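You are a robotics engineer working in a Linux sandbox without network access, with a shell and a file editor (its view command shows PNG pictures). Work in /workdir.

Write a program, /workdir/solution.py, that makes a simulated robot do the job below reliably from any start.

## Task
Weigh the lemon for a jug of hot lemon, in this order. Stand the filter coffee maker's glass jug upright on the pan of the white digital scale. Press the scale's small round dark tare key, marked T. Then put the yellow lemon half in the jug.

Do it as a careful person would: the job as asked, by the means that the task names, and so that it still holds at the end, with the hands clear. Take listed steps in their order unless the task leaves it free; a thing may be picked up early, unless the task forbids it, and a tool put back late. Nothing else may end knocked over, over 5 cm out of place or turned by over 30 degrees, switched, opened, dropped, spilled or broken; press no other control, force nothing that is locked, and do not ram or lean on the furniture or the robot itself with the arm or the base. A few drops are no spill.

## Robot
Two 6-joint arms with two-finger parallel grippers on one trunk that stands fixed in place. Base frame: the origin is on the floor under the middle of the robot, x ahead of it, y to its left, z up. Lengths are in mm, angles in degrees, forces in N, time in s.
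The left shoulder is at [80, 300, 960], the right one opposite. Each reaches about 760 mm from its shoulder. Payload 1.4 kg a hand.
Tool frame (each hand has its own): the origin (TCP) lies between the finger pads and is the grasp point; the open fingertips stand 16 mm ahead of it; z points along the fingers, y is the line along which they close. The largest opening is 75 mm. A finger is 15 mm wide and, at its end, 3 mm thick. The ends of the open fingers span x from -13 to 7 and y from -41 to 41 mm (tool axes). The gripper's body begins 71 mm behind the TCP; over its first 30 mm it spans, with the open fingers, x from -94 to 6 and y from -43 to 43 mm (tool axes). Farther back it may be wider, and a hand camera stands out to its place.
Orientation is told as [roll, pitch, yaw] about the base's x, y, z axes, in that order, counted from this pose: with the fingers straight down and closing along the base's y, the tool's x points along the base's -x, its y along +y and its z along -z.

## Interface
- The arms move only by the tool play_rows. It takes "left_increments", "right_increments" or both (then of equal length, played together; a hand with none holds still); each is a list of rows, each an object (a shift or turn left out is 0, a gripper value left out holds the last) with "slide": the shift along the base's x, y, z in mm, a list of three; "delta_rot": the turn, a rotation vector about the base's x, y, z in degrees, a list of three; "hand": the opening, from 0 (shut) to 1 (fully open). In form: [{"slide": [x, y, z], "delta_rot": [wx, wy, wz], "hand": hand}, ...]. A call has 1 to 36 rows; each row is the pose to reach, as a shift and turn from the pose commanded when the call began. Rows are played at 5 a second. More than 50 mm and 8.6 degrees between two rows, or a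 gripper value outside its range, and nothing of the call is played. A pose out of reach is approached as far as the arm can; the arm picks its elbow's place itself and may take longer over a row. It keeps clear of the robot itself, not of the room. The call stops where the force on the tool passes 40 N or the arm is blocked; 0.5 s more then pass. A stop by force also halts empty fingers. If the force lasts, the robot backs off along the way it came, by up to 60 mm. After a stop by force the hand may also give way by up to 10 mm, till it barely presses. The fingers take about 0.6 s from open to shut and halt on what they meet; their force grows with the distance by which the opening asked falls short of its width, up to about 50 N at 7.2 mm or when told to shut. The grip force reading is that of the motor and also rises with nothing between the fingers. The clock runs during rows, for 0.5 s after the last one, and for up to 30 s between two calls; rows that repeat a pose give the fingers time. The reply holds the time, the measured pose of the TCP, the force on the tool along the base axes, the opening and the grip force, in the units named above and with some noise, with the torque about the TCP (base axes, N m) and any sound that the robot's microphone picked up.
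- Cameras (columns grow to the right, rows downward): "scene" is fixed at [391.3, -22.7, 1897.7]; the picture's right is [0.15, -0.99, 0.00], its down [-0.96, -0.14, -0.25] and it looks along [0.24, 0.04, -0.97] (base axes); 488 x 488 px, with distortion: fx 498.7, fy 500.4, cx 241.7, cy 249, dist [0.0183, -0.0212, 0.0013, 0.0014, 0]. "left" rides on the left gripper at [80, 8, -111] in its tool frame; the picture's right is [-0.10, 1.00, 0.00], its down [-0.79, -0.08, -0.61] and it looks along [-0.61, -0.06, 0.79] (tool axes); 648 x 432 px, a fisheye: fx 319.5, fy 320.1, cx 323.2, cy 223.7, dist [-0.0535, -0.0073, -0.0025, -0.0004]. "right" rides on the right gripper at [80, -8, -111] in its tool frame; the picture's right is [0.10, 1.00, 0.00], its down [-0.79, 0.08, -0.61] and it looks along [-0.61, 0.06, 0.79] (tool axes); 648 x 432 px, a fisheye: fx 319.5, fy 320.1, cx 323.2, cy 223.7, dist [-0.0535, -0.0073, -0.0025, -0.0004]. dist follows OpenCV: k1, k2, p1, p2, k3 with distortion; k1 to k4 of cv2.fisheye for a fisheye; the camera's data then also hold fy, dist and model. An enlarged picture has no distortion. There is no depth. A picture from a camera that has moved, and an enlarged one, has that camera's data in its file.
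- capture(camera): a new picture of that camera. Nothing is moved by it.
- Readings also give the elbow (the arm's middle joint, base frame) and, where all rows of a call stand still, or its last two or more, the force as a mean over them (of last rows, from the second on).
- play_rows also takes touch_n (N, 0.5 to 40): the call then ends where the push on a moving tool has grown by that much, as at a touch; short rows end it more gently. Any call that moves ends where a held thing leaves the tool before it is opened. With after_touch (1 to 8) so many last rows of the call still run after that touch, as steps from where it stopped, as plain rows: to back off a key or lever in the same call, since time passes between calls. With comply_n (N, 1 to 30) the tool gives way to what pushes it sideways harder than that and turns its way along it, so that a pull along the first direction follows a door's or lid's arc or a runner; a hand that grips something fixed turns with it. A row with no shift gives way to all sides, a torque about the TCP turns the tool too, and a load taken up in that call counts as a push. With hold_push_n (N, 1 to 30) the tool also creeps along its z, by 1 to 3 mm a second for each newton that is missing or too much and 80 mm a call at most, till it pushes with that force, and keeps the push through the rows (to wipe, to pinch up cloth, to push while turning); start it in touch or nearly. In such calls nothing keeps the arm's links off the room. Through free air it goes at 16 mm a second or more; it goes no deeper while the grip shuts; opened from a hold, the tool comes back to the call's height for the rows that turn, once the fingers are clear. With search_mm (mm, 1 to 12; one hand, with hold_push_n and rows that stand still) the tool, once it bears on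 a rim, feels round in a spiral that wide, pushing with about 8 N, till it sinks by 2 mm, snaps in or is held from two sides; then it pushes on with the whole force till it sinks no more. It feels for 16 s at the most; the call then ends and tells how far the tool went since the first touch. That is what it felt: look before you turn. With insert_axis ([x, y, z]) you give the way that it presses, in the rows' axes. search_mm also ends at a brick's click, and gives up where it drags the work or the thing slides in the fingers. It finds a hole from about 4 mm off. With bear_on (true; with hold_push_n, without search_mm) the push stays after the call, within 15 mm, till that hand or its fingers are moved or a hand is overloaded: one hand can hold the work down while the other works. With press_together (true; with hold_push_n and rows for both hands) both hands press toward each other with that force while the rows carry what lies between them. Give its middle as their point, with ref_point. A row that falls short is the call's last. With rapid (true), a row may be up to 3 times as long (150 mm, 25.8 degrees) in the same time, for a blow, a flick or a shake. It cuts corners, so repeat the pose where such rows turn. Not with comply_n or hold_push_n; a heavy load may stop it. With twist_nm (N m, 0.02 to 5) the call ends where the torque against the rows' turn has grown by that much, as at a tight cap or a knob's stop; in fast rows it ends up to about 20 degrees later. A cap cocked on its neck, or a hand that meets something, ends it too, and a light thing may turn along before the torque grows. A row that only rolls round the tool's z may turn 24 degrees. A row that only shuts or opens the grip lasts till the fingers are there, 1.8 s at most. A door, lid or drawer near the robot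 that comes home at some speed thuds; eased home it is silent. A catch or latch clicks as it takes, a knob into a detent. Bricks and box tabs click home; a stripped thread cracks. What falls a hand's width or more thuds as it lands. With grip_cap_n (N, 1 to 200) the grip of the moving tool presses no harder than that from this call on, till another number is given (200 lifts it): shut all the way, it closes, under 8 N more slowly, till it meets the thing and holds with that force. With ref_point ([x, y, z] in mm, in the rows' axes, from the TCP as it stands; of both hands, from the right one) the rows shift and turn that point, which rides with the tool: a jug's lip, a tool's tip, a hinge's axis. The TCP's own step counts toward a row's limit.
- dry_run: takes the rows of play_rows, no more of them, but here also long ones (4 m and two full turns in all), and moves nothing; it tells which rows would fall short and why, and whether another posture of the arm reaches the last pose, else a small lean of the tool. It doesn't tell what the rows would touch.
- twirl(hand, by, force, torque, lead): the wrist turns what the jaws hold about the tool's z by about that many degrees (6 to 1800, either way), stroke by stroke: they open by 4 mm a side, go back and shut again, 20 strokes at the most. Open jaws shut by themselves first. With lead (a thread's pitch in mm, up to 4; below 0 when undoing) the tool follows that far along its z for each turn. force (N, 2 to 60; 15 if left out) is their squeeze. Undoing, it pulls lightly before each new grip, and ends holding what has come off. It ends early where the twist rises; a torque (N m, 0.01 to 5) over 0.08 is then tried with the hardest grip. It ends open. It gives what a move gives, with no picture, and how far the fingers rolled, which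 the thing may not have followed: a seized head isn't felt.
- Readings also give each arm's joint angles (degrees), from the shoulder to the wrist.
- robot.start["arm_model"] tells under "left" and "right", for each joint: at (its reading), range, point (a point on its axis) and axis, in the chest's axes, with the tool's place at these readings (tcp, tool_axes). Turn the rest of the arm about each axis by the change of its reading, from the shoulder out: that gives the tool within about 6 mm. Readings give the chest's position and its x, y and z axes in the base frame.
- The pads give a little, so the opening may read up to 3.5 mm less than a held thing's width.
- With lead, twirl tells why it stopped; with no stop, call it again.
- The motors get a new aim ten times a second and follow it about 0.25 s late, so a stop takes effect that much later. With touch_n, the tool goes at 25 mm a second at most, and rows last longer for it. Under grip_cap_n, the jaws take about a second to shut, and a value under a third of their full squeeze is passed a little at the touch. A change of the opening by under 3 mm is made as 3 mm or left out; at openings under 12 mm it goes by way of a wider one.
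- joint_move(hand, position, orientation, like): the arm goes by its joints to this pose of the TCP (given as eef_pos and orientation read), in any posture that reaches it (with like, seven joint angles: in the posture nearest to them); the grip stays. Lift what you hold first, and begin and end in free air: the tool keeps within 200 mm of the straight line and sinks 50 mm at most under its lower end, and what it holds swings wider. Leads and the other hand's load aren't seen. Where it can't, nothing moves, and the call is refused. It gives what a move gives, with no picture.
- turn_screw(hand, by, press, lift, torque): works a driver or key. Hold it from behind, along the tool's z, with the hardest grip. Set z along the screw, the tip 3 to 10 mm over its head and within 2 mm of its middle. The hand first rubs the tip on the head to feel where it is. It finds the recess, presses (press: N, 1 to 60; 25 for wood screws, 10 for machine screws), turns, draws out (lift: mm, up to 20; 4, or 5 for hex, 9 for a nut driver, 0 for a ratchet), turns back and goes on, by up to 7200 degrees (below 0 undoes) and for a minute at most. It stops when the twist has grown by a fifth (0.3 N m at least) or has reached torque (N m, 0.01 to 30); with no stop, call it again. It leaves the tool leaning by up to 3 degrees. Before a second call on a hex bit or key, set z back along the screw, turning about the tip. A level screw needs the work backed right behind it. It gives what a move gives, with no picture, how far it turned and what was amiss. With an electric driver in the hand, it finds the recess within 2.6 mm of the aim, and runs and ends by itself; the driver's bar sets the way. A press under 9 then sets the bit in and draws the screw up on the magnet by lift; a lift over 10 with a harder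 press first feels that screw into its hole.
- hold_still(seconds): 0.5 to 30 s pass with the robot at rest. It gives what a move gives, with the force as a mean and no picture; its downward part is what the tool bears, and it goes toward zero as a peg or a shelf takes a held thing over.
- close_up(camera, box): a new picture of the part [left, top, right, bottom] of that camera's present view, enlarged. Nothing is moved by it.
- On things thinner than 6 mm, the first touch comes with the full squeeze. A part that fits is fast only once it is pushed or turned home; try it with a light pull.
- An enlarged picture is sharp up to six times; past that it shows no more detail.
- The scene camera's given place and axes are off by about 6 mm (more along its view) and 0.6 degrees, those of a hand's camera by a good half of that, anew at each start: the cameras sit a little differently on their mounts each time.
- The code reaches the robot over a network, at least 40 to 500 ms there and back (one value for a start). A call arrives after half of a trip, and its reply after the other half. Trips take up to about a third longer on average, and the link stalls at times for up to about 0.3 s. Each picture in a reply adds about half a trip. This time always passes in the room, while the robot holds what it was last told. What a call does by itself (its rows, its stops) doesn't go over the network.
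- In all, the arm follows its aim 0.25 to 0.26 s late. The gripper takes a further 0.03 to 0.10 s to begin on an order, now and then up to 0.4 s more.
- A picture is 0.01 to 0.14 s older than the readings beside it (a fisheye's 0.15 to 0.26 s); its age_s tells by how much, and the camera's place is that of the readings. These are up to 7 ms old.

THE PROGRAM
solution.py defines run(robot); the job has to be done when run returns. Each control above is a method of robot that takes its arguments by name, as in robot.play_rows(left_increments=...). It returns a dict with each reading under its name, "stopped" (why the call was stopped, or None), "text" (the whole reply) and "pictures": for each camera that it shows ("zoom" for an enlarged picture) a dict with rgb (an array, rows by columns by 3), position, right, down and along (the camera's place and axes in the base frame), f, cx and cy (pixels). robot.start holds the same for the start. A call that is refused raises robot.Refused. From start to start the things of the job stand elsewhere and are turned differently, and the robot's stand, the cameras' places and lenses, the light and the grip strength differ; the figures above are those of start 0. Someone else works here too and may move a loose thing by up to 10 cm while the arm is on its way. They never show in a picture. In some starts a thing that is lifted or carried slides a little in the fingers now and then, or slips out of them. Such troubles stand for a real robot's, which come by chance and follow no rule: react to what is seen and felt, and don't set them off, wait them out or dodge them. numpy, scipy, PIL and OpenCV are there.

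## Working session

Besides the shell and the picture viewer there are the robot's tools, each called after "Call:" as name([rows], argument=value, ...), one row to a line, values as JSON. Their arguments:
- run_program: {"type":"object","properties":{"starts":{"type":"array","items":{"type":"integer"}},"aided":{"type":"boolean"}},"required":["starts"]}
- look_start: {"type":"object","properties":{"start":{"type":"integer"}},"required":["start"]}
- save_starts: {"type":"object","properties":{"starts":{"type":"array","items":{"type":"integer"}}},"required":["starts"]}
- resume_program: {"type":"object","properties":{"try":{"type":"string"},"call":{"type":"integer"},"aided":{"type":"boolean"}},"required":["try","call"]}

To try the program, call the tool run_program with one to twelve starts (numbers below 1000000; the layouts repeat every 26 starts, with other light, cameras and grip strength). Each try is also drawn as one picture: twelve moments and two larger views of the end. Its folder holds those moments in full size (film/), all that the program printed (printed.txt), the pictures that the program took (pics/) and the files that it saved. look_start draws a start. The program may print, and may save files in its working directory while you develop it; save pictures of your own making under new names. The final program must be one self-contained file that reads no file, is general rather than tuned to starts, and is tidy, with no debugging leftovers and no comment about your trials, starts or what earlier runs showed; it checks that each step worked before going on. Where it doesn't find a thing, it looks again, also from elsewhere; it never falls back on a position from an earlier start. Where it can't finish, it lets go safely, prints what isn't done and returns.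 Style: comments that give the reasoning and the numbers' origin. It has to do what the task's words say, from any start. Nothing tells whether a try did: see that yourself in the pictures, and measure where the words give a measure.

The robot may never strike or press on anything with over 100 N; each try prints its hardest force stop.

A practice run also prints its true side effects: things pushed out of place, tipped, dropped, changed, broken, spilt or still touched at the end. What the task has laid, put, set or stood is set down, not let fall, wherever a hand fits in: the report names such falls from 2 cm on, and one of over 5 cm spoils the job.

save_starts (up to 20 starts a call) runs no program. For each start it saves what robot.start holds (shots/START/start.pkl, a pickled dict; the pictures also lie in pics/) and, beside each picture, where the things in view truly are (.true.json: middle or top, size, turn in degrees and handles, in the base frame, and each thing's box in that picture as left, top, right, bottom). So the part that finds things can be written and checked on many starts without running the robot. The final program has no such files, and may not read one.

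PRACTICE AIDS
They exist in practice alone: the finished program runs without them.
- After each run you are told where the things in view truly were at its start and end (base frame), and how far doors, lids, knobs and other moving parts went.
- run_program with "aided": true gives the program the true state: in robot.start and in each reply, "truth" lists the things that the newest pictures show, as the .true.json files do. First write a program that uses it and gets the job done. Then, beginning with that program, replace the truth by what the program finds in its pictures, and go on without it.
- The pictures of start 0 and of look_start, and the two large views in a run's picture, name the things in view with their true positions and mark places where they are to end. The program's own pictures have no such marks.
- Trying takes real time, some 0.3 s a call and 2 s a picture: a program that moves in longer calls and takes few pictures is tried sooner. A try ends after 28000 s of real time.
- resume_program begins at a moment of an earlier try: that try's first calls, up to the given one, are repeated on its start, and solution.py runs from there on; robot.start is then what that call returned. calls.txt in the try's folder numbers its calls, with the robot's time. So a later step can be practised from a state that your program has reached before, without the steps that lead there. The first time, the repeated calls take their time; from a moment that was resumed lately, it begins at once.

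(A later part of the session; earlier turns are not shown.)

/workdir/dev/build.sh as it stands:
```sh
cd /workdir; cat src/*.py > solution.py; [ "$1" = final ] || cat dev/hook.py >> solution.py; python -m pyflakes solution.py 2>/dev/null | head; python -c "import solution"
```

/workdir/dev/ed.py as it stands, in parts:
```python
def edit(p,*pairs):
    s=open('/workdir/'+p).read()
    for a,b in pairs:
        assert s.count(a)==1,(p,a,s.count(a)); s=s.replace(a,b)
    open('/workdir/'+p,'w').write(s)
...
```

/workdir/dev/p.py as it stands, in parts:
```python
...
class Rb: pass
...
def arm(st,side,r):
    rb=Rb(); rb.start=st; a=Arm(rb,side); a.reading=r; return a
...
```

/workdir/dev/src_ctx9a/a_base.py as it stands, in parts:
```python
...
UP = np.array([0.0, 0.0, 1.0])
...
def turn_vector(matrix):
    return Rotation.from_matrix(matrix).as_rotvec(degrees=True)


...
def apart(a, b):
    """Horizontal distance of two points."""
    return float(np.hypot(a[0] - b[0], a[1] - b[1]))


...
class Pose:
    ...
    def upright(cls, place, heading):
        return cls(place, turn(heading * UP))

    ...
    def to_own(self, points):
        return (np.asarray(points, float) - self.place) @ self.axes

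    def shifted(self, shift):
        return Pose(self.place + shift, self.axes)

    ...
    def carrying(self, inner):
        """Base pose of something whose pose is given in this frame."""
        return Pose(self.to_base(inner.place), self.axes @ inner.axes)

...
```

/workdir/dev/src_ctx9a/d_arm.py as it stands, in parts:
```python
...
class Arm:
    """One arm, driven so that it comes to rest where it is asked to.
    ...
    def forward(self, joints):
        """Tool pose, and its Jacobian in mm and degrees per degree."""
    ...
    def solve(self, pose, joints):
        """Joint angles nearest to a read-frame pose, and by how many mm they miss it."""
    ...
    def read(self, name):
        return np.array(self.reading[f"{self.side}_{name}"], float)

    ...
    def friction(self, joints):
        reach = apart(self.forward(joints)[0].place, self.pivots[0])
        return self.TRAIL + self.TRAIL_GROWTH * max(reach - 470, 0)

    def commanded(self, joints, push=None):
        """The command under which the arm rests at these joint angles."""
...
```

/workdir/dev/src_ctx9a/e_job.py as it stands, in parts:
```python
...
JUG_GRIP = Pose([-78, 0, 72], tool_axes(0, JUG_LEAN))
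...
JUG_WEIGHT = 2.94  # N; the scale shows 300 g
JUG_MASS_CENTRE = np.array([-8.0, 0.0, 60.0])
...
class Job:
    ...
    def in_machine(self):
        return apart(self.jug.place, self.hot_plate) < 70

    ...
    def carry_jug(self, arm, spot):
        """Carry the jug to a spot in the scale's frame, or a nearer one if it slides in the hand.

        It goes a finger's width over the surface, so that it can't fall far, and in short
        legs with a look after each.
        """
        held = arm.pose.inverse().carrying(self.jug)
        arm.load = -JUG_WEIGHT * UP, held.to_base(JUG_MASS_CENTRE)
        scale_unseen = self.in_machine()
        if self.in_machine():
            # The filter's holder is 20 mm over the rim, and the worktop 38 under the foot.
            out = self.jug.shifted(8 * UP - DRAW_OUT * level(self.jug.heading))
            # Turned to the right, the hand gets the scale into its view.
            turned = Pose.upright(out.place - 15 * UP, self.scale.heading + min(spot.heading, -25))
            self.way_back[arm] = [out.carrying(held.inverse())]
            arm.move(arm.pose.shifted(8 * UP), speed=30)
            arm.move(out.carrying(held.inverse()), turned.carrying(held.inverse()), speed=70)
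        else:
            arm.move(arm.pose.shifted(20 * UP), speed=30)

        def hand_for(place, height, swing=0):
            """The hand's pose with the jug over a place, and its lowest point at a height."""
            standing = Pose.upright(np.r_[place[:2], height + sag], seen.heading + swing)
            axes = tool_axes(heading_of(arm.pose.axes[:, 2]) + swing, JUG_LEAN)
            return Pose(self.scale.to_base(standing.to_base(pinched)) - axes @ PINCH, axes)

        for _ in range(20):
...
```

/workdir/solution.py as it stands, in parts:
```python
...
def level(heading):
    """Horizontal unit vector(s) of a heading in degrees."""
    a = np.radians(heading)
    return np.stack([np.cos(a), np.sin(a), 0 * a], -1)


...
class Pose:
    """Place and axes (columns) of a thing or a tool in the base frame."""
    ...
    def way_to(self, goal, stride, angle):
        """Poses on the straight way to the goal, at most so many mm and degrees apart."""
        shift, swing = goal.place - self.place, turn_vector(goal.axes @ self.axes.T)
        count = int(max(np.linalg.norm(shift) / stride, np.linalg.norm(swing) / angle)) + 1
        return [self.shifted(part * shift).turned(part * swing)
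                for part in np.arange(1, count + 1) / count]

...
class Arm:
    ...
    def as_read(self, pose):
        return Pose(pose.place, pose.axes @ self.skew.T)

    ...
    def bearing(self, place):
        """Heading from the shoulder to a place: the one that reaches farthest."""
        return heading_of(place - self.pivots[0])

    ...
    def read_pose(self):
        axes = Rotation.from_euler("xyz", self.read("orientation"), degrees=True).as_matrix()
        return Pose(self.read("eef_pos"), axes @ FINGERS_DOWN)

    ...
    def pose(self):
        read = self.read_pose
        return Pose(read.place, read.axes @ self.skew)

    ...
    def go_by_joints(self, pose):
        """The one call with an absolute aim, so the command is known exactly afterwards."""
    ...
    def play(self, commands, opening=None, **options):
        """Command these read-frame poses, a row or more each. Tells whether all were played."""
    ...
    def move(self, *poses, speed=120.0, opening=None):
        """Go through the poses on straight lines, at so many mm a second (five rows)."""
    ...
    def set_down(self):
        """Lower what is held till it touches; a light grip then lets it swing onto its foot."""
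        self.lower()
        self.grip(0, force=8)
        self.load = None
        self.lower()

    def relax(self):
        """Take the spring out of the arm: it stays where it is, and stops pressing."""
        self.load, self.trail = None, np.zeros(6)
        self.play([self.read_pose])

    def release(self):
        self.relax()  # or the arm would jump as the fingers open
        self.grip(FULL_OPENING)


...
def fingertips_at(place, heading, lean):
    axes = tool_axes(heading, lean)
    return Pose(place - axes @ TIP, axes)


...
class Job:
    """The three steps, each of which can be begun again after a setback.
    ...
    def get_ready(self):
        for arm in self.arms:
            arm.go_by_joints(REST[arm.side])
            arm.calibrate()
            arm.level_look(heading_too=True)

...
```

View /workdir/runs/043_start9/film.png

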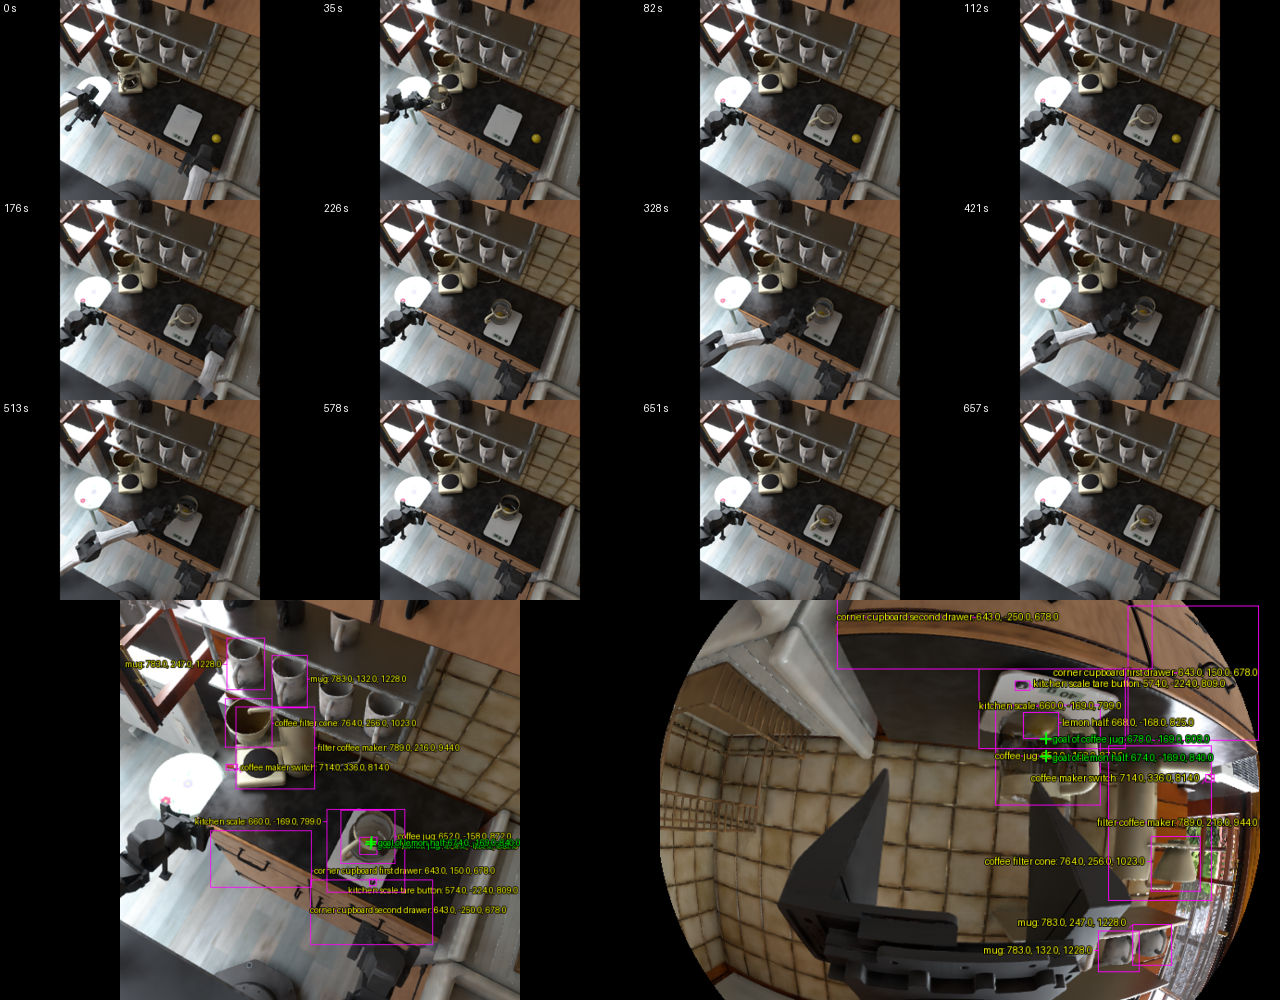

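```bash
cd /workdir; cat > dev/z8.py <<'E'
exec(open('/workdir/dev/p.py').read())
import glob
rows=[]
for d in sorted(glob.glob('/workdir/runs/0[234]*/log.pkl')):
    try: st,views,mv=pickle.load(open(d,'rb'))
    except Exception as e: continue
    rb=Rb(); rb.start=st; A={s:Arm(rb,s) for s in ('left','right')}
    for m in mv:
        side,name,j0,j1,jc,trail,load=m[:7]
        if name not in('move','push_down'): continue
        a=A[side]; p,c=a.forward(j1)[0],a.forward(jc)[0]
        rows.append((np.linalg.norm(c.place-p.place),(c.place-p.place).round(),np.abs(jc-j1).max().round(1),np.linalg.norm(turn_vector(c.axes@p.axes.T)).round(1),name,side,d.split('/')[3],round(apart(p.place,a.pivots[0])),load is not None,(p.place-a.forward(j0)[0].place).round()))
rows.sort(key=lambda r:-r[0])
for r in [r for r in rows if r[4]=='move'][:14]+[r for r in rows if r[4]!='move'][:4]: print(round(r[0],1),*r[1:])
# the blocked ones: command as it would have been
st,views,mv=pickle.load(open('/workdir/runs/043_start9/log.pkl','rb')); rb=Rb(); rb.start=st; a=Arm(rb,'left')
for i,m in enumerate(mv):
    if m[0]=='left' and m[1]=='move' and m[6] is not None and mv[i-1][1]=='grip':
        j0=m[2]; p=a.forward(j0)[0]; j1=a.solve(p.shifted(20*UP),j0)[0]; a.load=m[6]; a.trail=np.sign(j1-j0)*a.friction(j1); c=a.commanded(j1)
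        print('lift',round(apart(p.place,a.pivots[0])),(c.place-p.place-20*UP).round(1),(a.solve(c,j1)[0]-j1).round(1),'rose',(a.forward(m[3])[0].place-p.place).round(1))
E
python dev/z8.py; grep -l "was blocked" runs/*/printed.txt; grep -B2 -h "was blocked" runs/024_start9/log.txt | head -5 | cut -c1-200
```

```text
63.7 [16.  0. 62.] 4.2 8.6 move left 021_start6 689 True [0. 1. 5.]
63.5 [15.  1. 62.] 4.3 8.5 move left 028_start22 691 True [1. 0. 6.]
63.2 [-18.   6. -60.] 3.9 8.1 move right 042_start25 743 True [-2.  2. -5.]
62.8 [16.  1. 61.] 4.1 8.4 move left 029_start22 685 True [ 1. -0.  5.]
61.8 [16.  0. 60.] 4.0 8.4 move left 024_start6 689 True [0. 1. 7.]
60.3 [15. -0. 58.] 3.8 8.2 move left 031_start110 688 True [0. 1. 8.]
60.1 [12.  0. 59.] 4.1 8.3 move left 036_start233 680 True [ 1. -0.  7.]
58.6 [14. -6. 57.] 3.7 8.1 move left 043_start4 641 True [ 1. -0. 20.]
58.3 [ 12. -10.  56.] 4.4 8.5 move left 043_start4 634 True [ 2. -5. 11.]
58.2 [11. -0. 57.] 4.3 8.2 move left 024_start25 684 True [2. 0. 9.]
58.1 [12.  1. 57.] 4.8 8.1 move left 031_start119 691 True [ 3. -0. 10.]
58.0 [11.  0. 57.] 4.3 8.2 move left 029_start25 682 True [ 2. -0.  9.]
57.9 [11. -1. 57.] 4.3 8.2 move left 042_start25 682 True [2. 1. 9.]
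57.7 [15.  0. 56.] 4.1 8.2 move left 037_start13377 636 True [1. 0. 5.]
63.8 [-41.  -7. -48.] 5.6 10.6 push_down right 029_start22 559 False [-4. -1. -9.]
63.7 [-44.   0. -47.] 6.3 11.2 push_down right 024_start17 508 False [-2.  1. -4.]
63.1 [-41. -11. -47.] 5.6 10.6 push_down right 031_start110 544 False [-3. -0. -6.]
62.5 [-41.   0. -47.] 4.9 10.2 push_down right 029_start25 557 False [-2.  0. -4.]
lift 625 [11.8 -2.9 54.1] [ 0.2 -2.3 -1.8 -4.2  0.6  0.3] rose [1.3 0.1 6.8]
lift 684 [ 9.5 -9.  62.9] [ 0.2 -2.5 -1.9 -4.4  0.4  0.2] rose [-2.4  1.6  4.6]
lift 692 [ 9.2 -8.7 64. ] [ 0.2 -2.6 -2.  -4.5  0.4  0.2] rose [-2.8  1.6  4.5]
lift 697 [ 9.2 -8.7 64.6] [ 0.2 -2.6 -2.  -4.5  0.4  0.3] rose [-2.9  2.1  4.4]
lift 706 [ 8.8 -8.5 65.9] [ 0.2 -2.6 -2.  -4.5  0.4  0.3] rose [-3.2  1.1  4.5]
lift 710 [11.  -5.3 66.4] [-0.2 -2.6 -2.  -4.5 -0.2 -0.2] rose [-3.3  1.3  4.9]
lift 718 [10.7 -5.1 67.3] [-0.2 -2.7 -2.  -4.5 -0.2 -0.3] rose [-2.6  1.8  4.8]
lift 724 [10.5 -4.9 68.1] [-0.2 -2.7 -2.  -4.5 -0.2 -0.3] rose [-2.6  1.4  4.7]
lift 731 [10.3 -4.8 69.1] [-0.2 -2.7 -2.1 -4.5 -0.2 -0.3] rose [-2.8  1.4  4.5]
runs/017_start6/printed.txt
runs/024_start9/printed.txt
runs/043_start9/printed.txt
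l settle #55 t80.2 [ 612.2 -138.2  889.5] h -39 err [ -4.4   0.1 -10.8] [ 0.5  1.1 -0.4] F [-1.8  2.   1.7] g 74.2 0.1
l grip #56 t81.8 [ 612.3 -138.1  889.4] h -39 0 F [-0.8  1.5  1.6] g 13.0 51.0
  STOP stopped in row 7 (left hand): the arm was blocked; the commanded pose is now the measured one
SETBACK stopped in row 7 (left hand): the arm was blocked; the commanded pose is now the measured one
--
```

```bash
cd /workdir; sh dev/build.sh final; cat >> solution.py <<'E'


def run(robot):
    job = Job(robot); job.get_ready(); a = job.right
    for label, nrows, step in ('3 still rows', 3, 3), ('1 row', 1, 4), ('2 rows', 2, 4), ('8 still rows', 8, 4):
        a.move(fingertips_at(np.array([690, -400, 830.]), -8, 45), opening=0)
        a.go_by_joints(fingertips_at(np.array([690, -400, 830.]), -8, 45))
        a.move(fingertips_at(np.array([690, -400, 790.]), -8, 45), speed=40)
        c = a.command; out = []
        a.play([c.shifted(-25 * UP)])
        for d in range(25 + step, 90, step):
            cmd = c.shifted(-d * UP); before = a.read_pose
            ok = a.play([cmd] * nrows)
            if not ok:
                out.append(f'BLOCKED at {np.linalg.norm(cmd.place - before.place):.1f} {a.reading["stopped"][:50]}'); break
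            out.append(f'{np.linalg.norm(cmd.place - a.read_pose.place):.1f}')
        print(label, out[-4:], a.read('wrist_force'))
        a.relax()
E
```

```text
(no output)
```

Call:
run_program(starts=[4])

```text
start 4: the program ran to its end; ended at 92 s after 69 calls; force stops 4, the hardest at 40 N; side effects: none; picture: runs/044_start4/film.png
truly, at the start (base frame, mm): coffee jug middle [740.0, 251.0, 892.0], turned -168.0 degrees; kitchen scale pan top [678.0, -61.0, 808.0], turned -90.0 degrees; kitchen scale tare button middle [574.0, -116.0, 809.0], slid to -0.0 (shut 0.0, open 2.0); lemon half middle [692.0, -211.0, 803.0], turned -115.0 degrees; corner cupboard second drawer middle [643.0, -250.0, 678.0], slid to 0.0 (shut 0.0, open 266.0); coffee maker switch middle [714.0, 336.0, 814.0], turned to 0.0 degrees (shut 0.0, open 50.0); corner cupboard first drawer middle [643.0, 150.0, 678.0], slid to 0.0 (shut 0.0, open 266.0); kitchen scale middle [660.0, -61.0, 799.0], turned -90.0 degrees; coffee filter cone middle [764.0, 256.0, 1023.0], turned -148.0 degrees; filter coffee maker middle [789.0, 216.0, 944.0], turned -148.0 degrees
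truly, at the end (base frame, mm): coffee jug middle [740.0, 251.0, 892.0], turned -168.0 degrees; kitchen scale pan top [678.0, -61.0, 808.0], turned -90.0 degrees; kitchen scale tare button middle [574.0, -116.0, 809.0], slid to -0.0 (shut 0.0, open 2.0); lemon half middle [692.0, -211.0, 803.0], turned -115.0 degrees; corner cupboard second drawer middle [643.0, -250.0, 678.0], slid to 0.0 (shut 0.0, open 266.0); coffee maker switch middle [714.0, 336.0, 814.0], turned to 0.0 degrees (shut 0.0, open 50.0); coffee filter cone middle [764.0, 256.0, 1023.0], turned -148.0 degrees; kitchen scale middle [660.0, -61.0, 799.0], turned -90.0 degrees; corner cupboard first drawer middle [643.0, 150.0, 678.0], slid to 0.0 (shut 0.0, open 266.0); filter coffee maker middle [789.0, 216.0, 944.0], turned -148.0 degrees; mug middle [783.0, 247.0, 1228.0], turned -170.0 degrees; dish rack middle [720.0, -801.0, 925.0], turned 180.0 degrees; mug middle [783.0, 132.0, 1228.0], turned -170.0 degrees
truly, parts that move: kitchen scale tare button slides from 0 (shut) to 2 (open) mm: -0 at the start, -0 to -0 on the way, -0 at the end; corner cupboard second drawer slides from 0 (shut) to 266 (open) mm: 0 at the start, 0 to 0 on the way, 0 at the end; coffee maker switch turns from 0 (shut) to 50 (open) degrees: 0 at the start, 0 to 0 on the way, 0 at the end; corner cupboard first drawer slides from 0 (shut) to 266 (open) mm: 0 at the start, 0 to 0 on the way, 0 at the end
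3 still rows ['61.1', '63.6', '66.5', 'BLOCKED at 69.5 stopped in row 3 (right hand): the force on the to'] [ 3.7 -1.1  0.8]
1 row ['61.0', '64.7', '68.4', 'BLOCKED at 72.4 stopped in row 1 (right hand): the force on the to'] [ 3.4 -0.7  2.8]
2 rows ['68.7', '72.1', '76.4', 'BLOCKED at 80.4 stopped in row 2 (right hand): the force on the to'] [ 4.8 -0.9  1.6]
8 still rows ['72.5', '76.3', '80.0', 'BLOCKED at 84.0 stopped in row 2 (right hand): the force on the to'] [ 3.7 -0.8  1.7]
```

```bash
cd /workdir; sh dev/build.sh final; python - <<'E'
exec(open('/workdir/dev/p.py').read())
st,views,mv=pickle.load(open('/workdir/runs/043_start9/log.pkl','rb')); rb=Rb(); rb.start=st; a=Arm(rb,'left')
i=[i for i,m in enumerate(mv) if m[0]=='left' and m[1]=='move' and m[6] is not None and mv[i-1][1]=='grip'][1]
g=mv[i-1]; c=a.forward(g[4])[0]; print('lead before',c.place-a.forward(g[3])[0].place)
for k,m in enumerate(mv):
    if k and m[6] is not None and mv[k-1][1]=='grip' and m[1]=='move': print(m[0],(a.forward(mv[k-1][4])[0].place-a.forward(mv[k-1][3])[0].place).round(),end=' ')
open('/workdir/solution.py','a').write(f'''

def run(robot):
    a = Arm(robot, "left")
    a.command = Pose({c.place.tolist()}, {c.axes.tolist()}); a.trail = np.array({g[5].tolist()})
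    a.load = np.array({mv[i][6][0].tolist()}), np.array({mv[i][6][1].tolist()})
    p = a.pose; print(p.place)
    def go(label, pose):
        try: a.move(pose, speed=30); print(label, 'ok', (a.pose.place - p.place).round(1), 'lead', (a.command.place - a.pose.place).round())
        except Setback as e: print(label, e)
    go('take weight', p)
    go('lift', p.shifted(20 * UP))
    go('down', p.shifted(8 * UP))
    go('lift again', p.shifted(25 * UP))
    a.set_down(); a.release()
''')
E
grep -n "^13[6-9] " runs/043_start9/calls.txt
```

```text
lead before [ 1.8  1.2 -5.8]
left [ 1.  1. -4.] right [-0. -1. -0.] left [ 2.  1. -6.] left [ 1.  1. -7.] left [ 2.  3. -7.] left [ 1.  1. -8.] left [ 1.  1. -7.] left [ 1.  2. -9.] left [ 1.  2. -9.] left [ 2.  2. -7.] right [ 1.  3. -6.] 136:136 246.4 s capture
137:137 248.7 s play_rows
138:138 250.5 s play_rows
139:139 253.0 s play_rows
```

Call:
resume_program(try="043_start9", call=138, aided=true)

```text
start 9: the program ran to its end; ended at 264 s after 10 calls; force stops 0; side effects: none; picture: runs/045_start9/film.png
truly, at the start (base frame, mm): coffee jug middle [740.0, 251.0, 892.0], turned -168.0 degrees; kitchen scale pan top [678.0, -169.0, 808.0], turned -90.0 degrees; kitchen scale tare button middle [574.0, -224.0, 809.0], slid to -0.0 (shut 0.0, open 2.0); lemon half middle [672.0, -377.0, 803.0], turned -52.0 degrees; kitchen scale middle [660.0, -169.0, 799.0], turned -90.0 degrees; coffee maker switch middle [714.0, 336.0, 814.0], turned to 0.0 degrees (shut 0.0, open 50.0); corner cupboard second drawer middle [643.0, -250.0, 678.0], slid to 0.0 (shut 0.0, open 266.0); corner cupboard first drawer middle [643.0, 150.0, 678.0], slid to 0.0 (shut 0.0, open 266.0); coffee filter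 cone middle [764.0, 256.0, 1023.0], turned -148.0 degrees; filter coffee maker middle [789.0, 216.0, 944.0], turned -148.0 degrees
truly, at the end (base frame, mm): coffee jug middle [679.0, -118.0, 872.0], turned 151.0 degrees; kitchen scale pan top [678.0, -169.0, 808.0], turned -90.0 degrees; kitchen scale tare button middle [574.0, -224.0, 809.0], slid to -0.0 (shut 0.0, open 2.0); lemon half middle [696.0, -131.0, 825.0], turned -23.0 degrees; kitchen scale middle [660.0, -169.0, 799.0], turned -90.0 degrees; corner cupboard second drawer middle [643.0, -250.0, 678.0], slid to 0.0 (shut 0.0, open 266.0); filter coffee maker cord middle [907.0, 16.0, 817.0]; filter coffee maker plug middle [948.0, -20.0, 930.0], turned -90.0 degrees; corner cupboard first drawer middle [643.0, 150.0, 678.0], slid to 0.0 (shut 0.0, open 266.0); filter coffee maker middle [789.0, 216.0, 944.0], turned -148.0 degrees; mug middle [783.0, -93.0, 1228.0], turned -170.0 degrees; mug middle [783.0, 17.0, 1228.0], turned -170.0 degrees; coffee filter cone middle [764.0, 256.0, 1023.0], turned -148.0 degrees; mug middle [783.0, 132.0, 1228.0], turned -170.0 degrees; coffee maker switch middle [714.0, 336.0, 814.0], turned to 0.0 degrees (shut 0.0, open 50.0)
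truly, parts that move: kitchen scale tare button slides from 0 (shut) to 2 (open) mm: -0 at the start, -0 to 2 on the way, -0 at the end; coffee maker switch turns from 0 (shut) to 50 (open) degrees: 0 at the start, 0 to 0 on the way, 0 at the end; corner cupboard second drawer slides from 0 (shut) to 266 (open) mm: 0 at the start, 0 to 0 on the way, 0 at the end; corner cupboard first drawer slides from 0 (shut) to 266 (open) mm: 0 at the start, 0 to 0 on the way, 0 at the end
[617.3 -95.8 898.5]
take weight ok [ 0.9 -0.1  2.4] lead [12. -7. 37.]
lift stopped in row 5 (left hand): the arm was blocked; the commanded pose is now the measured one
down ok [ 0.8 -0.2  8.3] lead [ 7. -5. 29.]
lift again stopped in row 5 (left hand): the arm was blocked; the commanded pose is now the measured one
```

```bash
cd /workdir; python - <<'E'
s=open('/workdir/solution.py').read(); i=s.index("    go('take weight', p)")
s=s[:i]+'''    def stepwise(label, nrows, step):
        go('w', p); out = []
        start = a.command; j = a.solve(a.as_read(p.shifted(35 * UP)), a.joints)[0]
        a.trail = np.sign(j - a.joints) * a.friction(j); goal = a.commanded(j)
        for cmd in start.way_to(goal, step, 8):
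            ok = a.play([cmd] * nrows)
            if not ok: out.append('BLOCKED ' + a.reading['stopped'][:18]); break
            out.append(f'{np.linalg.norm(cmd.place - a.read_pose.place):.1f}/{a.pose.place[2] - p.place[2]:.0f}')
        print(label, out[-5:], a.read('wrist_force'))
    stepwise('3 rows 4 mm', 3, 4)
    stepwise('6 rows 12 mm', 6, 12)
    stepwise('1 row 30 mm', 1, 30)
    stepwise('2 rows 30 mm', 2, 30)
    go('w', p); a.set_down(); a.release()
'''
open('/workdir/solution.py','w').write(s)
E
```

```text
(no output)
```

Call:
resume_program(try="043_start9", call=138, aided=true)

```text
start 9: the program ran to its end; ended at 278 s after 21 calls; force stops 0; side effects: none; picture: runs/046_start9/film.png
truly, at the start (base frame, mm): coffee jug middle [740.0, 251.0, 892.0], turned -168.0 degrees; kitchen scale pan top [678.0, -169.0, 808.0], turned -90.0 degrees; kitchen scale tare button middle [574.0, -224.0, 809.0], slid to -0.0 (shut 0.0, open 2.0); lemon half middle [672.0, -377.0, 803.0], turned -52.0 degrees; kitchen scale middle [660.0, -169.0, 799.0], turned -90.0 degrees; coffee maker switch middle [714.0, 336.0, 814.0], turned to 0.0 degrees (shut 0.0, open 50.0); corner cupboard second drawer middle [643.0, -250.0, 678.0], slid to 0.0 (shut 0.0, open 266.0); corner cupboard first drawer middle [643.0, 150.0, 678.0], slid to 0.0 (shut 0.0, open 266.0); coffee filter cone middle [764.0, 256.0, 1023.0], turned -148.0 degrees; filter coffee maker middle [789.0, 216.0, 944.0], turned -148.0 degrees
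truly, at the end (base frame, mm): coffee jug middle [688.0, -120.0, 872.0], turned 151.0 degrees; kitchen scale pan top [678.0, -169.0, 808.0], turned -90.0 degrees; kitchen scale tare button middle [574.0, -224.0, 809.0], slid to -0.0 (shut 0.0, open 2.0); lemon half middle [705.0, -133.0, 825.0], turned -23.0 degrees; kitchen scale middle [660.0, -169.0, 799.0], turned -90.0 degrees; corner cupboard second drawer middle [643.0, -250.0, 678.0], slid to 0.0 (shut 0.0, open 266.0); filter coffee maker cord middle [907.0, 16.0, 817.0]; corner cupboard first drawer middle [643.0, 150.0, 678.0], slid to 0.0 (shut 0.0, open 266.0); filter coffee maker plug middle [948.0, -20.0, 930.0], turned -90.0 degrees; filter coffee maker middle [789.0, 216.0, 944.0], turned -148.0 degrees; mug middle [783.0, -93.0, 1228.0], turned -170.0 degrees; mug middle [783.0, 17.0, 1228.0], turned -170.0 degrees; coffee filter cone middle [764.0, 256.0, 1023.0], turned -148.0 degrees; coffee maker switch middle [714.0, 336.0, 814.0], turned to 0.0 degrees (shut 0.0, open 50.0); mug middle [783.0, 132.0, 1228.0], turned -170.0 degrees
truly, parts that move: kitchen scale tare button slides from 0 (shut) to 2 (open) mm: -0 at the start, -0 to -0 on the way, -0 at the end; coffee maker switch turns from 0 (shut) to 50 (open) degrees: 0 at the start, 0 to 0 on the way, 0 at the end; corner cupboard second drawer slides from 0 (shut) to 266 (open) mm: 0 at the start, 0 to 0 on the way, 0 at the end; corner cupboard first drawer slides from 0 (shut) to 266 (open) mm: 0 at the start, 0 to 0 on the way, 0 at the end
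[617.3 -95.8 898.5]
w ok [1.  0.1 2.4] lead [11. -7. 37.]
3 rows 4 mm ['42.6/3', '45.5/3', '48.9/4', '52.5/4', 'BLOCKED stopped in row 3 ('] [-0.3  0.3 -0.4]
w ok [ 0.9 -0.4  3.7] lead [ 7. -6. 49.]
6 rows 12 mm ['BLOCKED stopped in row 6 ('] [1.3 0.1 0. ]
w ok [ 1.1 -1.1  2.7] lead [11. -8. 40.]
1 row 30 mm ['BLOCKED stopped in row 1 ('] [ 0.3 -0.3  0.2]
w ok [ 0.2 -0.2  2.2] lead [ 8. -5. 27.]
2 rows 30 mm ['49.2/4', 'BLOCKED stopped in row 2 ('] [ 1.5 -0.6 -1.2]
w ok [0.7 0.3 1.9] lead [ 8. -6. 27.]
```

```bash
cd /workdir; python - <<'E'
s=open('/workdir/solution.py').read(); i=s.index("    def stepwise(")
s=s[:i]+'''    inw = -level(a.bearing(p.place))
    go('slant 20/6', p.shifted(20 * UP + 6 * inw))
    go('out again, level', p.shifted(20 * UP))
    go('down', p.shifted(8 * UP))
    go('slant 12/3', p.shifted(20 * UP + 3 * inw))
    go('down', p.shifted(8 * UP - 20 * inw))
    go('slant 8/4', p.shifted(16 * UP - 16 * inw))
    go('slant 20/6', p.shifted(36 * UP - 10 * inw))
    go('down', p.shifted(8 * UP + 30 * inw))
    go('out and up', p.shifted(20 * UP))
    go('w', p.shifted(5 * UP)); a.set_down(); a.release()
'''
open('/workdir/solution.py','w').write(s)
E
```

```text
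(no output)
```

Call:
resume_program(try="043_start9", call=138, aided=true)

```text
start 9: the program ran to its end; ended at 278 s after 17 calls; force stops 0; side effects: none; picture: runs/047_start9/film.png
truly, at the start (base frame, mm): coffee jug middle [740.0, 251.0, 892.0], turned -168.0 degrees; kitchen scale pan top [678.0, -169.0, 808.0], turned -90.0 degrees; kitchen scale tare button middle [574.0, -224.0, 809.0], slid to -0.0 (shut 0.0, open 2.0); lemon half middle [672.0, -377.0, 803.0], turned -52.0 degrees; kitchen scale middle [660.0, -169.0, 799.0], turned -90.0 degrees; coffee maker switch middle [714.0, 336.0, 814.0], turned to 0.0 degrees (shut 0.0, open 50.0); corner cupboard second drawer middle [643.0, -250.0, 678.0], slid to 0.0 (shut 0.0, open 266.0); corner cupboard first drawer middle [643.0, 150.0, 678.0], slid to 0.0 (shut 0.0, open 266.0); coffee filter cone middle [764.0, 256.0, 1023.0], turned -148.0 degrees; filter coffee maker middle [789.0, 216.0, 944.0], turned -148.0 degrees
truly, at the end (base frame, mm): coffee jug middle [683.0, -120.0, 872.0], turned 151.0 degrees; kitchen scale pan top [678.0, -169.0, 808.0], turned -90.0 degrees; kitchen scale tare button middle [574.0, -224.0, 809.0], slid to -0.0 (shut 0.0, open 2.0); lemon half middle [699.0, -133.0, 825.0], turned -23.0 degrees; kitchen scale middle [660.0, -169.0, 799.0], turned -90.0 degrees; corner cupboard second drawer middle [643.0, -250.0, 678.0], slid to 0.0 (shut 0.0, open 266.0); filter coffee maker cord middle [907.0, 16.0, 817.0]; corner cupboard first drawer middle [643.0, 150.0, 678.0], slid to 0.0 (shut 0.0, open 266.0); filter coffee maker plug middle [948.0, -20.0, 930.0], turned -90.0 degrees; filter coffee maker middle [789.0, 216.0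, 944.0], turned -148.0 degrees; mug middle [783.0, -93.0, 1228.0], turned -170.0 degrees; mug middle [783.0, 17.0, 1228.0], turned -170.0 degrees; coffee filter cone middle [764.0, 256.0, 1023.0], turned -148.0 degrees; coffee maker switch middle [714.0, 336.0, 814.0], turned to 0.0 degrees (shut 0.0, open 50.0); mug middle [783.0, 132.0, 1228.0], turned -170.0 degrees
truly, parts that move: kitchen scale tare button slides from 0 (shut) to 2 (open) mm: -0 at the start, -0 to -0 on the way, -0 at the end; coffee maker switch turns from 0 (shut) to 50 (open) degrees: 0 at the start, 0 to 0 on the way, 0 at the end; corner cupboard second drawer slides from 0 (shut) to 266 (open) mm: 0 at the start, 0 to 0 on the way, 0 at the end; corner cupboard first drawer slides from 0 (shut) to 266 (open) mm: 0 at the start, 0 to 0 on the way, 0 at the end
[617.3 -95.8 898.5]
slant 20/6 ok [-6.1  5.1  9.7] lead [ 9. -5. 59.]
out again, level ok [ 0.2  0.7 17.5] lead [12. -7. 42.]
down ok [-2.2 -0.3  4.1] lead [ 9. -7. 33.]
slant 12/3 ok [-4.7  4.1  7.9] lead [10. -6. 61.]
down ok [ 16.9 -10.5   5.5] lead [12. -6. 43.]
slant 8/4 ok [11.3 -8.7  7.2] lead [ 9. -8. 63.]
slant 20/6 ok [ 4.5 -6.1 24.7] lead [ 8. -7. 61.]
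down ok [-25.7  17.5   4.3] lead [ 9. -7. 54.]
out and up ok [ 0.9  0.5 17.7] lead [11. -7. 42.]
w ok [0.  0.7 3. ] lead [ 9. -5. 31.]
```

```bash
cd /workdir; cat runs/017_start6/printed.txt | cut -c1-200 | head -5; grep -B4 "was blocked" runs/017_start6/log.txt | sed 's/  */ /g' | cut -c1-170 | head -8
cat > /tmp/e5.py <<'E'
exec(open('/workdir/dev/ed.py').read())
edit('src/e_job.py',
('''        scale_unseen = self.in_machine()
        if self.in_machine():
''','''        scale_unseen = self.in_machine()
        # It is lifted on a slant. Straight up, a stretched arm has the friction of both elbow and
        # shoulder against it, and lags so far that the robot takes it for blocked.
        slant = UP - 0.4 * level(self.jug.heading)
        if self.in_machine():
'''),
('arm.move(arm.pose.shifted(8 * UP), speed=30)','arm.move(arm.pose.shifted(8 * slant), speed=30)'),
('arm.move(arm.pose.shifted(20 * UP), speed=30)','arm.move(arm.pose.shifted(20 * slant), speed=30)'))
E
python /tmp/e5.py; cat > dev/z9.py <<'E'
exec(open('/workdir/dev/p.py').read())
# lead at the end of the first lift, straight and slanted
st=pickle.load(open('/workdir/shots/6/start.pkl','rb')); rb=Rb(); rb.start=st; a=Arm(rb,'left')
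for y in (256,206):
  for x in (714,764,814):
    jug=Pose.upright([x-10,y,845],12); p=jug.carrying(JUG_GRIP); j0=a.solve(p,a.zero)[0]; a.load=(-JUG_WEIGHT*UP,JUG_GRIP.to_own(JUG_MASS_CENTRE))
    o=[]
    for sh in (8*UP,8*(UP-.4*level(12))):
        j1=a.solve(p.shifted(sh),j0)[0]; a.trail=np.sign(j1-j0)*a.friction(j1)*(abs(j1-j0)>.08); o.append((round(np.linalg.norm(a.commanded(j1).place-p.place-sh)),(j1-j0).round(2)))
    print(x,y,*o)
E
python dev/z9.py; python dev/keys.py 031 036 037 042 043 2>&1 | tail -30 | cut -c1-150
```

```text
EXC Setback('stopped in row 13 (left hand): the arm was blocked; the commanded pose is now the measured one')
l move #10 t13.7 [728.3 246.1 854.9] h 12 err [-15.7 1.7 -33.6] [ 0.6 4.2 -0.1] F [-0.1 0.4 3.2] g 75.0 0.1
l settle #13 t17.0 [716.3 246.4 803.9] h 14 err [-27.7 2. -84.6] [ 1.3 9. -0.1] F [ 5.8 -0.1 -0.6] g 75.0 0.1
l grip #14 t18.7 [720.4 245.2 821.5] h 13 0 F [-0.3 0. 2.7] g 7.8 57.5
l move #16 t20.3 [723.1 244.4 822.1] h 13 err [ 2.7 -0.8 -6.4] [-0.1 -0.9 0. ] F [ 0.5 -0.5 -2.2] g 8.0 58.3
 STOP stopped in row 13 (left hand): the arm was blocked; the commanded pose is now the measured one
SETBACK stopped in row 13 (left hand): the arm was blocked; the commanded pose is now the measured one
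--
 self.play(commands + commands[-1:], opening)
714 256 (49, array([-0. , -0.9, -0.6,  1.6, -0. , -0. ])) (38, array([ 0.2, -1.5,  0.3,  1.2,  0.2,  0.1]))
764 256 (54, array([ 0. , -0.8, -0.6,  1.4,  0. ,  0. ])) (42, array([ 0.1, -1.4,  0.4,  1. ,  0.1,  0.1]))
814 256 (59, array([-0. , -0.6, -0.7,  1.4, -0. , -0. ])) (45, array([ 0.1, -1.4,  0.7,  0.7,  0.1,  0.1]))
714 206 (48, array([ 0. , -0.9, -0.6,  1.5, -0. ,  0. ])) (37, array([ 0.2, -1.4,  0.2,  1.2,  0.2,  0.1]))
764 206 (53, array([ 0. , -0.8, -0.6,  1.4,  0. ,  0. ])) (41, array([ 0.2, -1.4,  0.4,  1. ,  0.2,  0.1]))
814 206 (59, array([-0. , -0.6, -0.8,  1.4, -0. , -0. ])) (45, array([ 0.1, -1.4,  0.7,  0.7,  0.1,  0.1]))
104 7N [-2,0,-5] | 105 7N [-7,1,-8] | 106 7N [-6,0,-8] | 107 7N [-6,0,-7] | 108 7N [-5,0,-8] | 110 7N [-3,0,-6] | 112 7N [-6,-1,-8] | 113 7N [-4,0,-6]
```

```bash
cd /workdir; sed -n '/def room_for/,/def let_go/p;/def press_tare/,$p' src/e_job.py
```

```text
    def room_for(self, *way):
        """How far the open hand keeps from the scale and the jug on a way through these poses."""
        poses = [pose for start, goal in zip(way, way[1:]) for pose in start.way_to(goal, 12, 6)]
        parts = np.vstack([pose.to_base(HAND_HULL) for pose in [way[0], *poses]])
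        on_scale, on_jug = self.scale.to_own(parts), self.jug.to_own(parts)
        outside = (np.c_[np.abs(on_scale[:, :2]) - SCALE_HALF, on_scale[:, 2]],
                   np.c_[np.hypot(*on_jug.T[:2]) - JUG_RADIUS, on_jug[:, 2] - JUG_HEIGHT])
        return min(cdist(on_jug, HANDLE_BALLS).min() - HANDLE_RADIUS,
                   *(np.linalg.norm(each.clip(0), axis=1).min() for each in outside))

    def clearest(self, options):
        """From pairs of a cost and a way, the way with the best room for its cost, or None.

        Room counts up to 15 mm, which is about how far off the arm may be between two looks.
        """
        rooms = [(self.room_for(*way), cost, way) for cost, way in options]
        return best_of((min(room, 15) - cost, way) for room, cost, way in rooms if room > 3)

    def way_round(self, arm, goal):
        """The poses that take a hand past the jug to a goal, or None.

        If the straight way is tight, it goes and turns farther aside, farther back or higher up.
        """
        start = arm.pose
        aside = level(heading_of(start.place + goal.place - 2 * self.jug.place))
        options = [(0, [start, goal])]
        for shift in 40 * aside, -80 * level(0), -160 * level(0), 130 * UP:
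            detour = start.shifted(shift), goal.shifted(shift)
            if all(map(arm.reaches, detour)):
                options.append((np.linalg.norm(shift) / 30, [start, *detour, goal]))
        way = self.clearest(options)
        return way and way[1:]

    def go_round(self, arm, goal, speed=120):
        way = self.way_round(arm, goal)
        require(way, "the jug is in the hand's way")
        arm.move(*way, speed=speed)

    def withdraw(self, arm):
        """Back out along the fingers, and go to rest."""
        rest, back = REST[arm.side], min(80, self.from_rest(arm) / 2)
        if back > 5:
            arm.move(arm.pose.shifted(-back * arm.pose.axes[:, 2]))
            way = self.stood and self.way_round(arm, rest)
            arm.move(*way or [rest], opening=FULL_OPENING)
            arm.go_by_joints(rest)
            arm.level_look(heading_too=True)

    def let_go(self):
    def press_tare(self):
        self.find_scale()
        self.check_jug()
        if self.tare_force and self.lemon_in_jug():
            return  # the jug was only put back; another press would take off the lemon's weight
        key = self.scale.to_base(KEY)
        able = [arm for arm in (self.right, self.left)
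                if arm.reaches(fingertips_at(key, arm.bearing(key), 38), spare=15)]
        require(able, "the tare key is out of reach")
        arm = able[0]
        heading = arm.bearing(key)

        def over_key(height):
            # As the soft arm bears down, its fingertips draw back about 3 mm before they touch.
            place = self.scale.to_base(KEY + height * UP) + 3 * level(heading)
            return fingertips_at(place, heading, 38)

        def aim(height, spread):
            arm.move(over_key(height), speed=40 + height, opening=0)
            self.sight_scale(arm.look(), spread)

        aim(70, 50)
        # A key may take from 2 to 40 N; no harder than it needs.
        for force in 7, 14, 25, 38:
            aim(20, 15)
            aim(5, 10)
            arm.push_down(max(force, self.tare_force), TIP)
            arm.move(over_key(40), speed=60)
            if self.digits_shown(arm, self.overhead) == 1:
                self.tare_force = max(force, self.tare_force)
                return self.withdraw(arm)
        raise Setback("the display doesn't go to zero")

    # -- the lemon

    def add_lemon(self):
        self.find_scale()
        self.check_jug()
        if not self.lemon_in_jug():
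            lemon = self.find(LEMON, [self.right, self.overhead, self.left])
            arm = self.right
            self.drop_lemon(arm, self.take_lemon(arm, lemon))
            self.withdraw(arm)
            self.check_jug()
            require(self.lemon_in_jug(), "the lemon isn't seen in the jug")
        require(self.digits_shown(self.overhead, self.right) == 2,
                "the scale doesn't show the lemon's weight")

    def lemon_in_jug(self):
        """Whether there is yellow on the jug's floor, seen from above."""
        radii = 50 * np.sqrt(np.arange(30) / 30)  # rings of equal area
        floor = self.stood.to_base(np.multiply.outer(radii, ring(30)) + 15 * UP)
        for view, scale in self.enlarge([self.overhead], self.stood.place, 100):
            colours = view.sample(view.rgb, view.project(scale.to_base(floor)))
            # Brought to one brightness, the lemon gives over 1.5 and the cream collar about 0.5.
            yellow = yellowness(colours * 100 / (colours[..., 1:2] + 10)) > 1
            return np.mean(yellow) > 0.02  # it covers a quarter, but the collar may hide most
        return False

    def lookout(self, arm, lemon):
        """A pose short of the lemon and over it, from which the hand's camera sees it well."""
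        foot, options = foot_of(lemon), []
        for swing in range(-45, 46, 15):
            heading = arm.bearing(foot) + swing
            for farther in 0, 50, 100:
                short = max(apart(foot, arm.pivots[0]) - 600, 60) + farther
                hand = fingertips_at(foot + 85 * UP - short * level(heading), heading, 44)
                if arm.reaches(hand):
                    options.append((abs(swing) / 15 + farther / 20, [hand]))
        way = self.clearest(options)
        require(way, "the hand can't get near the lemon")
        return way[0]

    def lemon_grip(self, arm, lemon):
        """The hand around the lemon's widest part with its fingertips on the worktop, or None.

        Fingers that pinch the dome anywhere else may squeeze it out. At a lean of 55 degrees
        the camera, which hangs under the hand, comes down to the worktop.
        """
        foot, ahead = foot_of(lemon), 1 if lemon.tilt < 90 else 6
        options = []
        for swing in range(-60, 61, 10):
            heading = arm.bearing(foot) + swing
            # A nearly straight arm moves unsteadily, so it keeps some reach to spare.
            for lean, spare in (35, 35), (40, 30), (44, 25), (48, 20), (51, 15):
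                hand = fingertips_at(foot + ahead * level(heading), heading, lean)
                if arm.reaches(hand, spare):
                    # The way is checked down to 8 mm over it, as the lemon may lie on the scale.
                    way = [before_grip(hand), hand.shifted(8 * UP)]
                    options.append((abs(swing) / 15 - spare / 10, way))
                    break
        way = self.clearest(options)
        return way and way[-1].shifted(-8 * UP)

    def plan_drag(self, arm, foot):
        """The hand's way over the lemon's foot, onto its top, and on to where it can be gripped.

        Rolled on its side, the hand has its camera beside it: it can lie flatter, and so
        reaches 100 mm farther. But it is then 200 mm wide, and may have to turn off the jug.
        """
        def beside_scale(place):  # 60 mm leave room for a finger
            x, y, z = self.scale.to_own(place)
            return self.scale.to_base([x, np.copysign(max(abs(y), SCALE_HALF[1] + 60), y), z])

        bearing, excess = arm.bearing(foot), max(apart(foot, arm.pivots[0]) - 620, 0)
        stops = [foot, beside_scale(foot), beside_scale(foot - excess * level(bearing))]
        options = []
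        for roll, swing in product((90, -90), range(-60, 61, 10)):
            for lean in range(60, 86, 5):
                axes = tool_axes(bearing + swing, lean) @ turn(roll * UP)
                under = axes @ (UNDER_FINGER * [1, -np.sign(axes[2, 1]), 1])
                way = [Pose(place - under, axes) for place in stops]
                if arm.reaches(way[0], spare=15):
                    short = way[0].shifted(50 * UP - 50 * level(bearing + swing))
                    # On the right is the sink's wall. So the wrist keeps to the left if it can,
                    # and the camera, which passes over that wall, points to the right.
                    cost = abs(swing + 20) / 15 + (4 if axes[1, 0] > 0 else 0)
                    options.append((cost, [short, *way]))
                    break
        way = self.clearest(options)
        require(way, "the lemon lies out of reach")
        return way

    def draw_lemon_in(self, arm, lemon):
        """Drag the lemon under the back of a finger; gives where it should then lie."""
        planned = lemon
        short, on_top, *stops = self.plan_drag(arm, foot_of(lemon))
        self.go_round(arm, short, speed=80)
        lemon = self.sight(arm.look(), SAME_LEMON, lemon, 30)
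        arm.move(on_top.shifted(foot_of(lemon) - foot_of(planned) + 15 * UP), speed=80)
        lemon = arm.look().locate(SAME_LEMON, lemon, 15) or lemon  # the finger may hide it
        error = foot_of(lemon) - foot_of(planned)
        arm.move(on_top.shifted(error + 3 * UP), speed=30)
        arm.load = 3 * UP, TIP  # N; soft food dents from 7 on
        try:
            arm.move(arm.pose, *(stop.shifted(error * UP) for stop in stops), speed=40)
        finally:
            arm.load = None
        arm.move(stops[-1].shifted(60 * UP), speed=60)
        return planned.shifted(stops[-1].place - on_top.place)

    def take_lemon(self, arm, lemon):
        """Grip and lift the lemon; gives its pose in the tool frame."""
        # From afar, its height is the least certain part of its place.
        lemon = lemon.shifted((COUNTER - foot_of(lemon)[2]) * UP)
        for _ in range(4):
            self.go_round(arm, self.lookout(arm, lemon))
            lemon = self.sight(arm.look(), LEMON, lemon, 50)
            hand = self.lemon_grip(arm, lemon)
            if hand is not None:
                break
            lemon = self.draw_lemon_in(arm, lemon)
        require(hand is not None, "the lemon can't be reached")
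        self.go_round(arm, before_grip(hand), speed=60)
        for shaded in False, True:
            # In the hand's shade it may not be seen; closing the fingers then tells.
            seen = arm.look().locate(SAME_LEMON, lemon, 15) or shaded and lemon
            # The open fingers have 11 mm to spare on each side.
            require(seen and apart(seen.place, lemon.place) < 11, "the lemon has been moved")
            hand, lemon = hand.shifted(seen.place - lemon.place), seen
            arm.move(hand if shaded else hand.shifted(4 * UP), speed=20 if shaded else 60)
        # Touch the worktop and ease off it: its friction would stall so light a grip.
        arm.push_down(1.5, TIP)
        arm.relax()
        self.way_back[arm] = [hand.shifted(20 * UP)]
        arm.grip(0, force=12)
        gripped = arm.opening
        require(20 < gripped < 56, "the fingers missed the lemon")  # it is 52 across and 26 high
        held = arm.pose.inverse().carrying(lemon)
        arm.load = -LEMON_WEIGHT * UP, held.place
        arm.move(before_grip(hand, 25), speed=40)
        require(arm.holds and arm.opening > gripped - 6, "the lemon slips in the fingers")
        return held

    def in_mouth(self, arm, height):
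        """The hand with its fingertips so far over the rim, its camera clear of the handle."""
        mouth = self.jug.to_base(JUG_HEIGHT * UP)
        aside = wrap(arm.bearing(mouth) - self.jug.heading)
        heading = self.jug.heading + np.copysign(max(abs(aside), 45), aside)
        for lean in range(45, 71, 5):
            if arm.reaches(fingertips_at(mouth + 45 * UP, heading, lean), spare=20):
                return fingertips_at(mouth + height * UP, heading, lean)
        raise Setback("the jug's mouth is out of reach")

    def drop_lemon(self, arm, held):
        """Let the lemon go just inside the jug's mouth; the hand doesn't fit in farther."""
        above = self.in_mouth(arm, 35)
        # It goes low as far as there is open worktop, up to 180 mm from the jug, and rises there.
        side = level(heading_of(arm.pose.place - above.place))
        beside = above.shifted(np.clip(apart(arm.pose.place, above.place), 125, 180) * side)
        low = Pose(np.r_[beside.place[:2], arm.pose.place[2] + 25], arm.pose.axes)
        self.way_back[arm][:0] = above, beside, low
        arm.move(low, beside, above)
        for height, spread in (18, 25), (8, 10):
            view = arm.look()
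            view.cover(arm.pose.carrying(held).to_base(LEMON_HULL))
            self.jug = self.sight(view, JUG, self.jug, spread)
            require(apart(self.jug_on_scale().place, PAN) < 35, "the jug has been moved")
            arm.move(self.in_mouth(arm, height), speed=50)
        arm.move(self.in_mouth(arm, -15), speed=30)
        del self.way_back[arm]
        arm.grip(60)
        arm.load = None
        arm.move(self.in_mouth(arm, 30), speed=50)


def run(robot):
    job = Job(robot)
    steps = [(job.get_ready, "getting ready"),
             (job.stand_jug, "standing the jug on the scale"),
             (job.press_tare, "pressing the tare key"),
             (job.add_lemon, "putting the lemon in the jug")]

    def succeeds(action, name):
        try:
            action()
            return True
        except (Setback, robot.Refused) as trouble:
            print(f"Setback in {name}: {trouble}")
            return False

    done, attempts = 0, [0] * len(steps)
    while done < len(steps):
        if attempts[done] == ATTEMPTS:
            print("Not done:", ", ".join(name for _, name in steps[done:]))
            return
        attempts[done] += 1
        if succeeds(*steps[done]):
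            done += 1
        else:
            any(succeeds(job.let_go, "letting go") for _ in range(3))
            if job.stood is None:  # the later steps need the jug on the pan
                done = min(done, 1)
    print("Done: the jug stands on the tared scale, with the lemon in it.")
```

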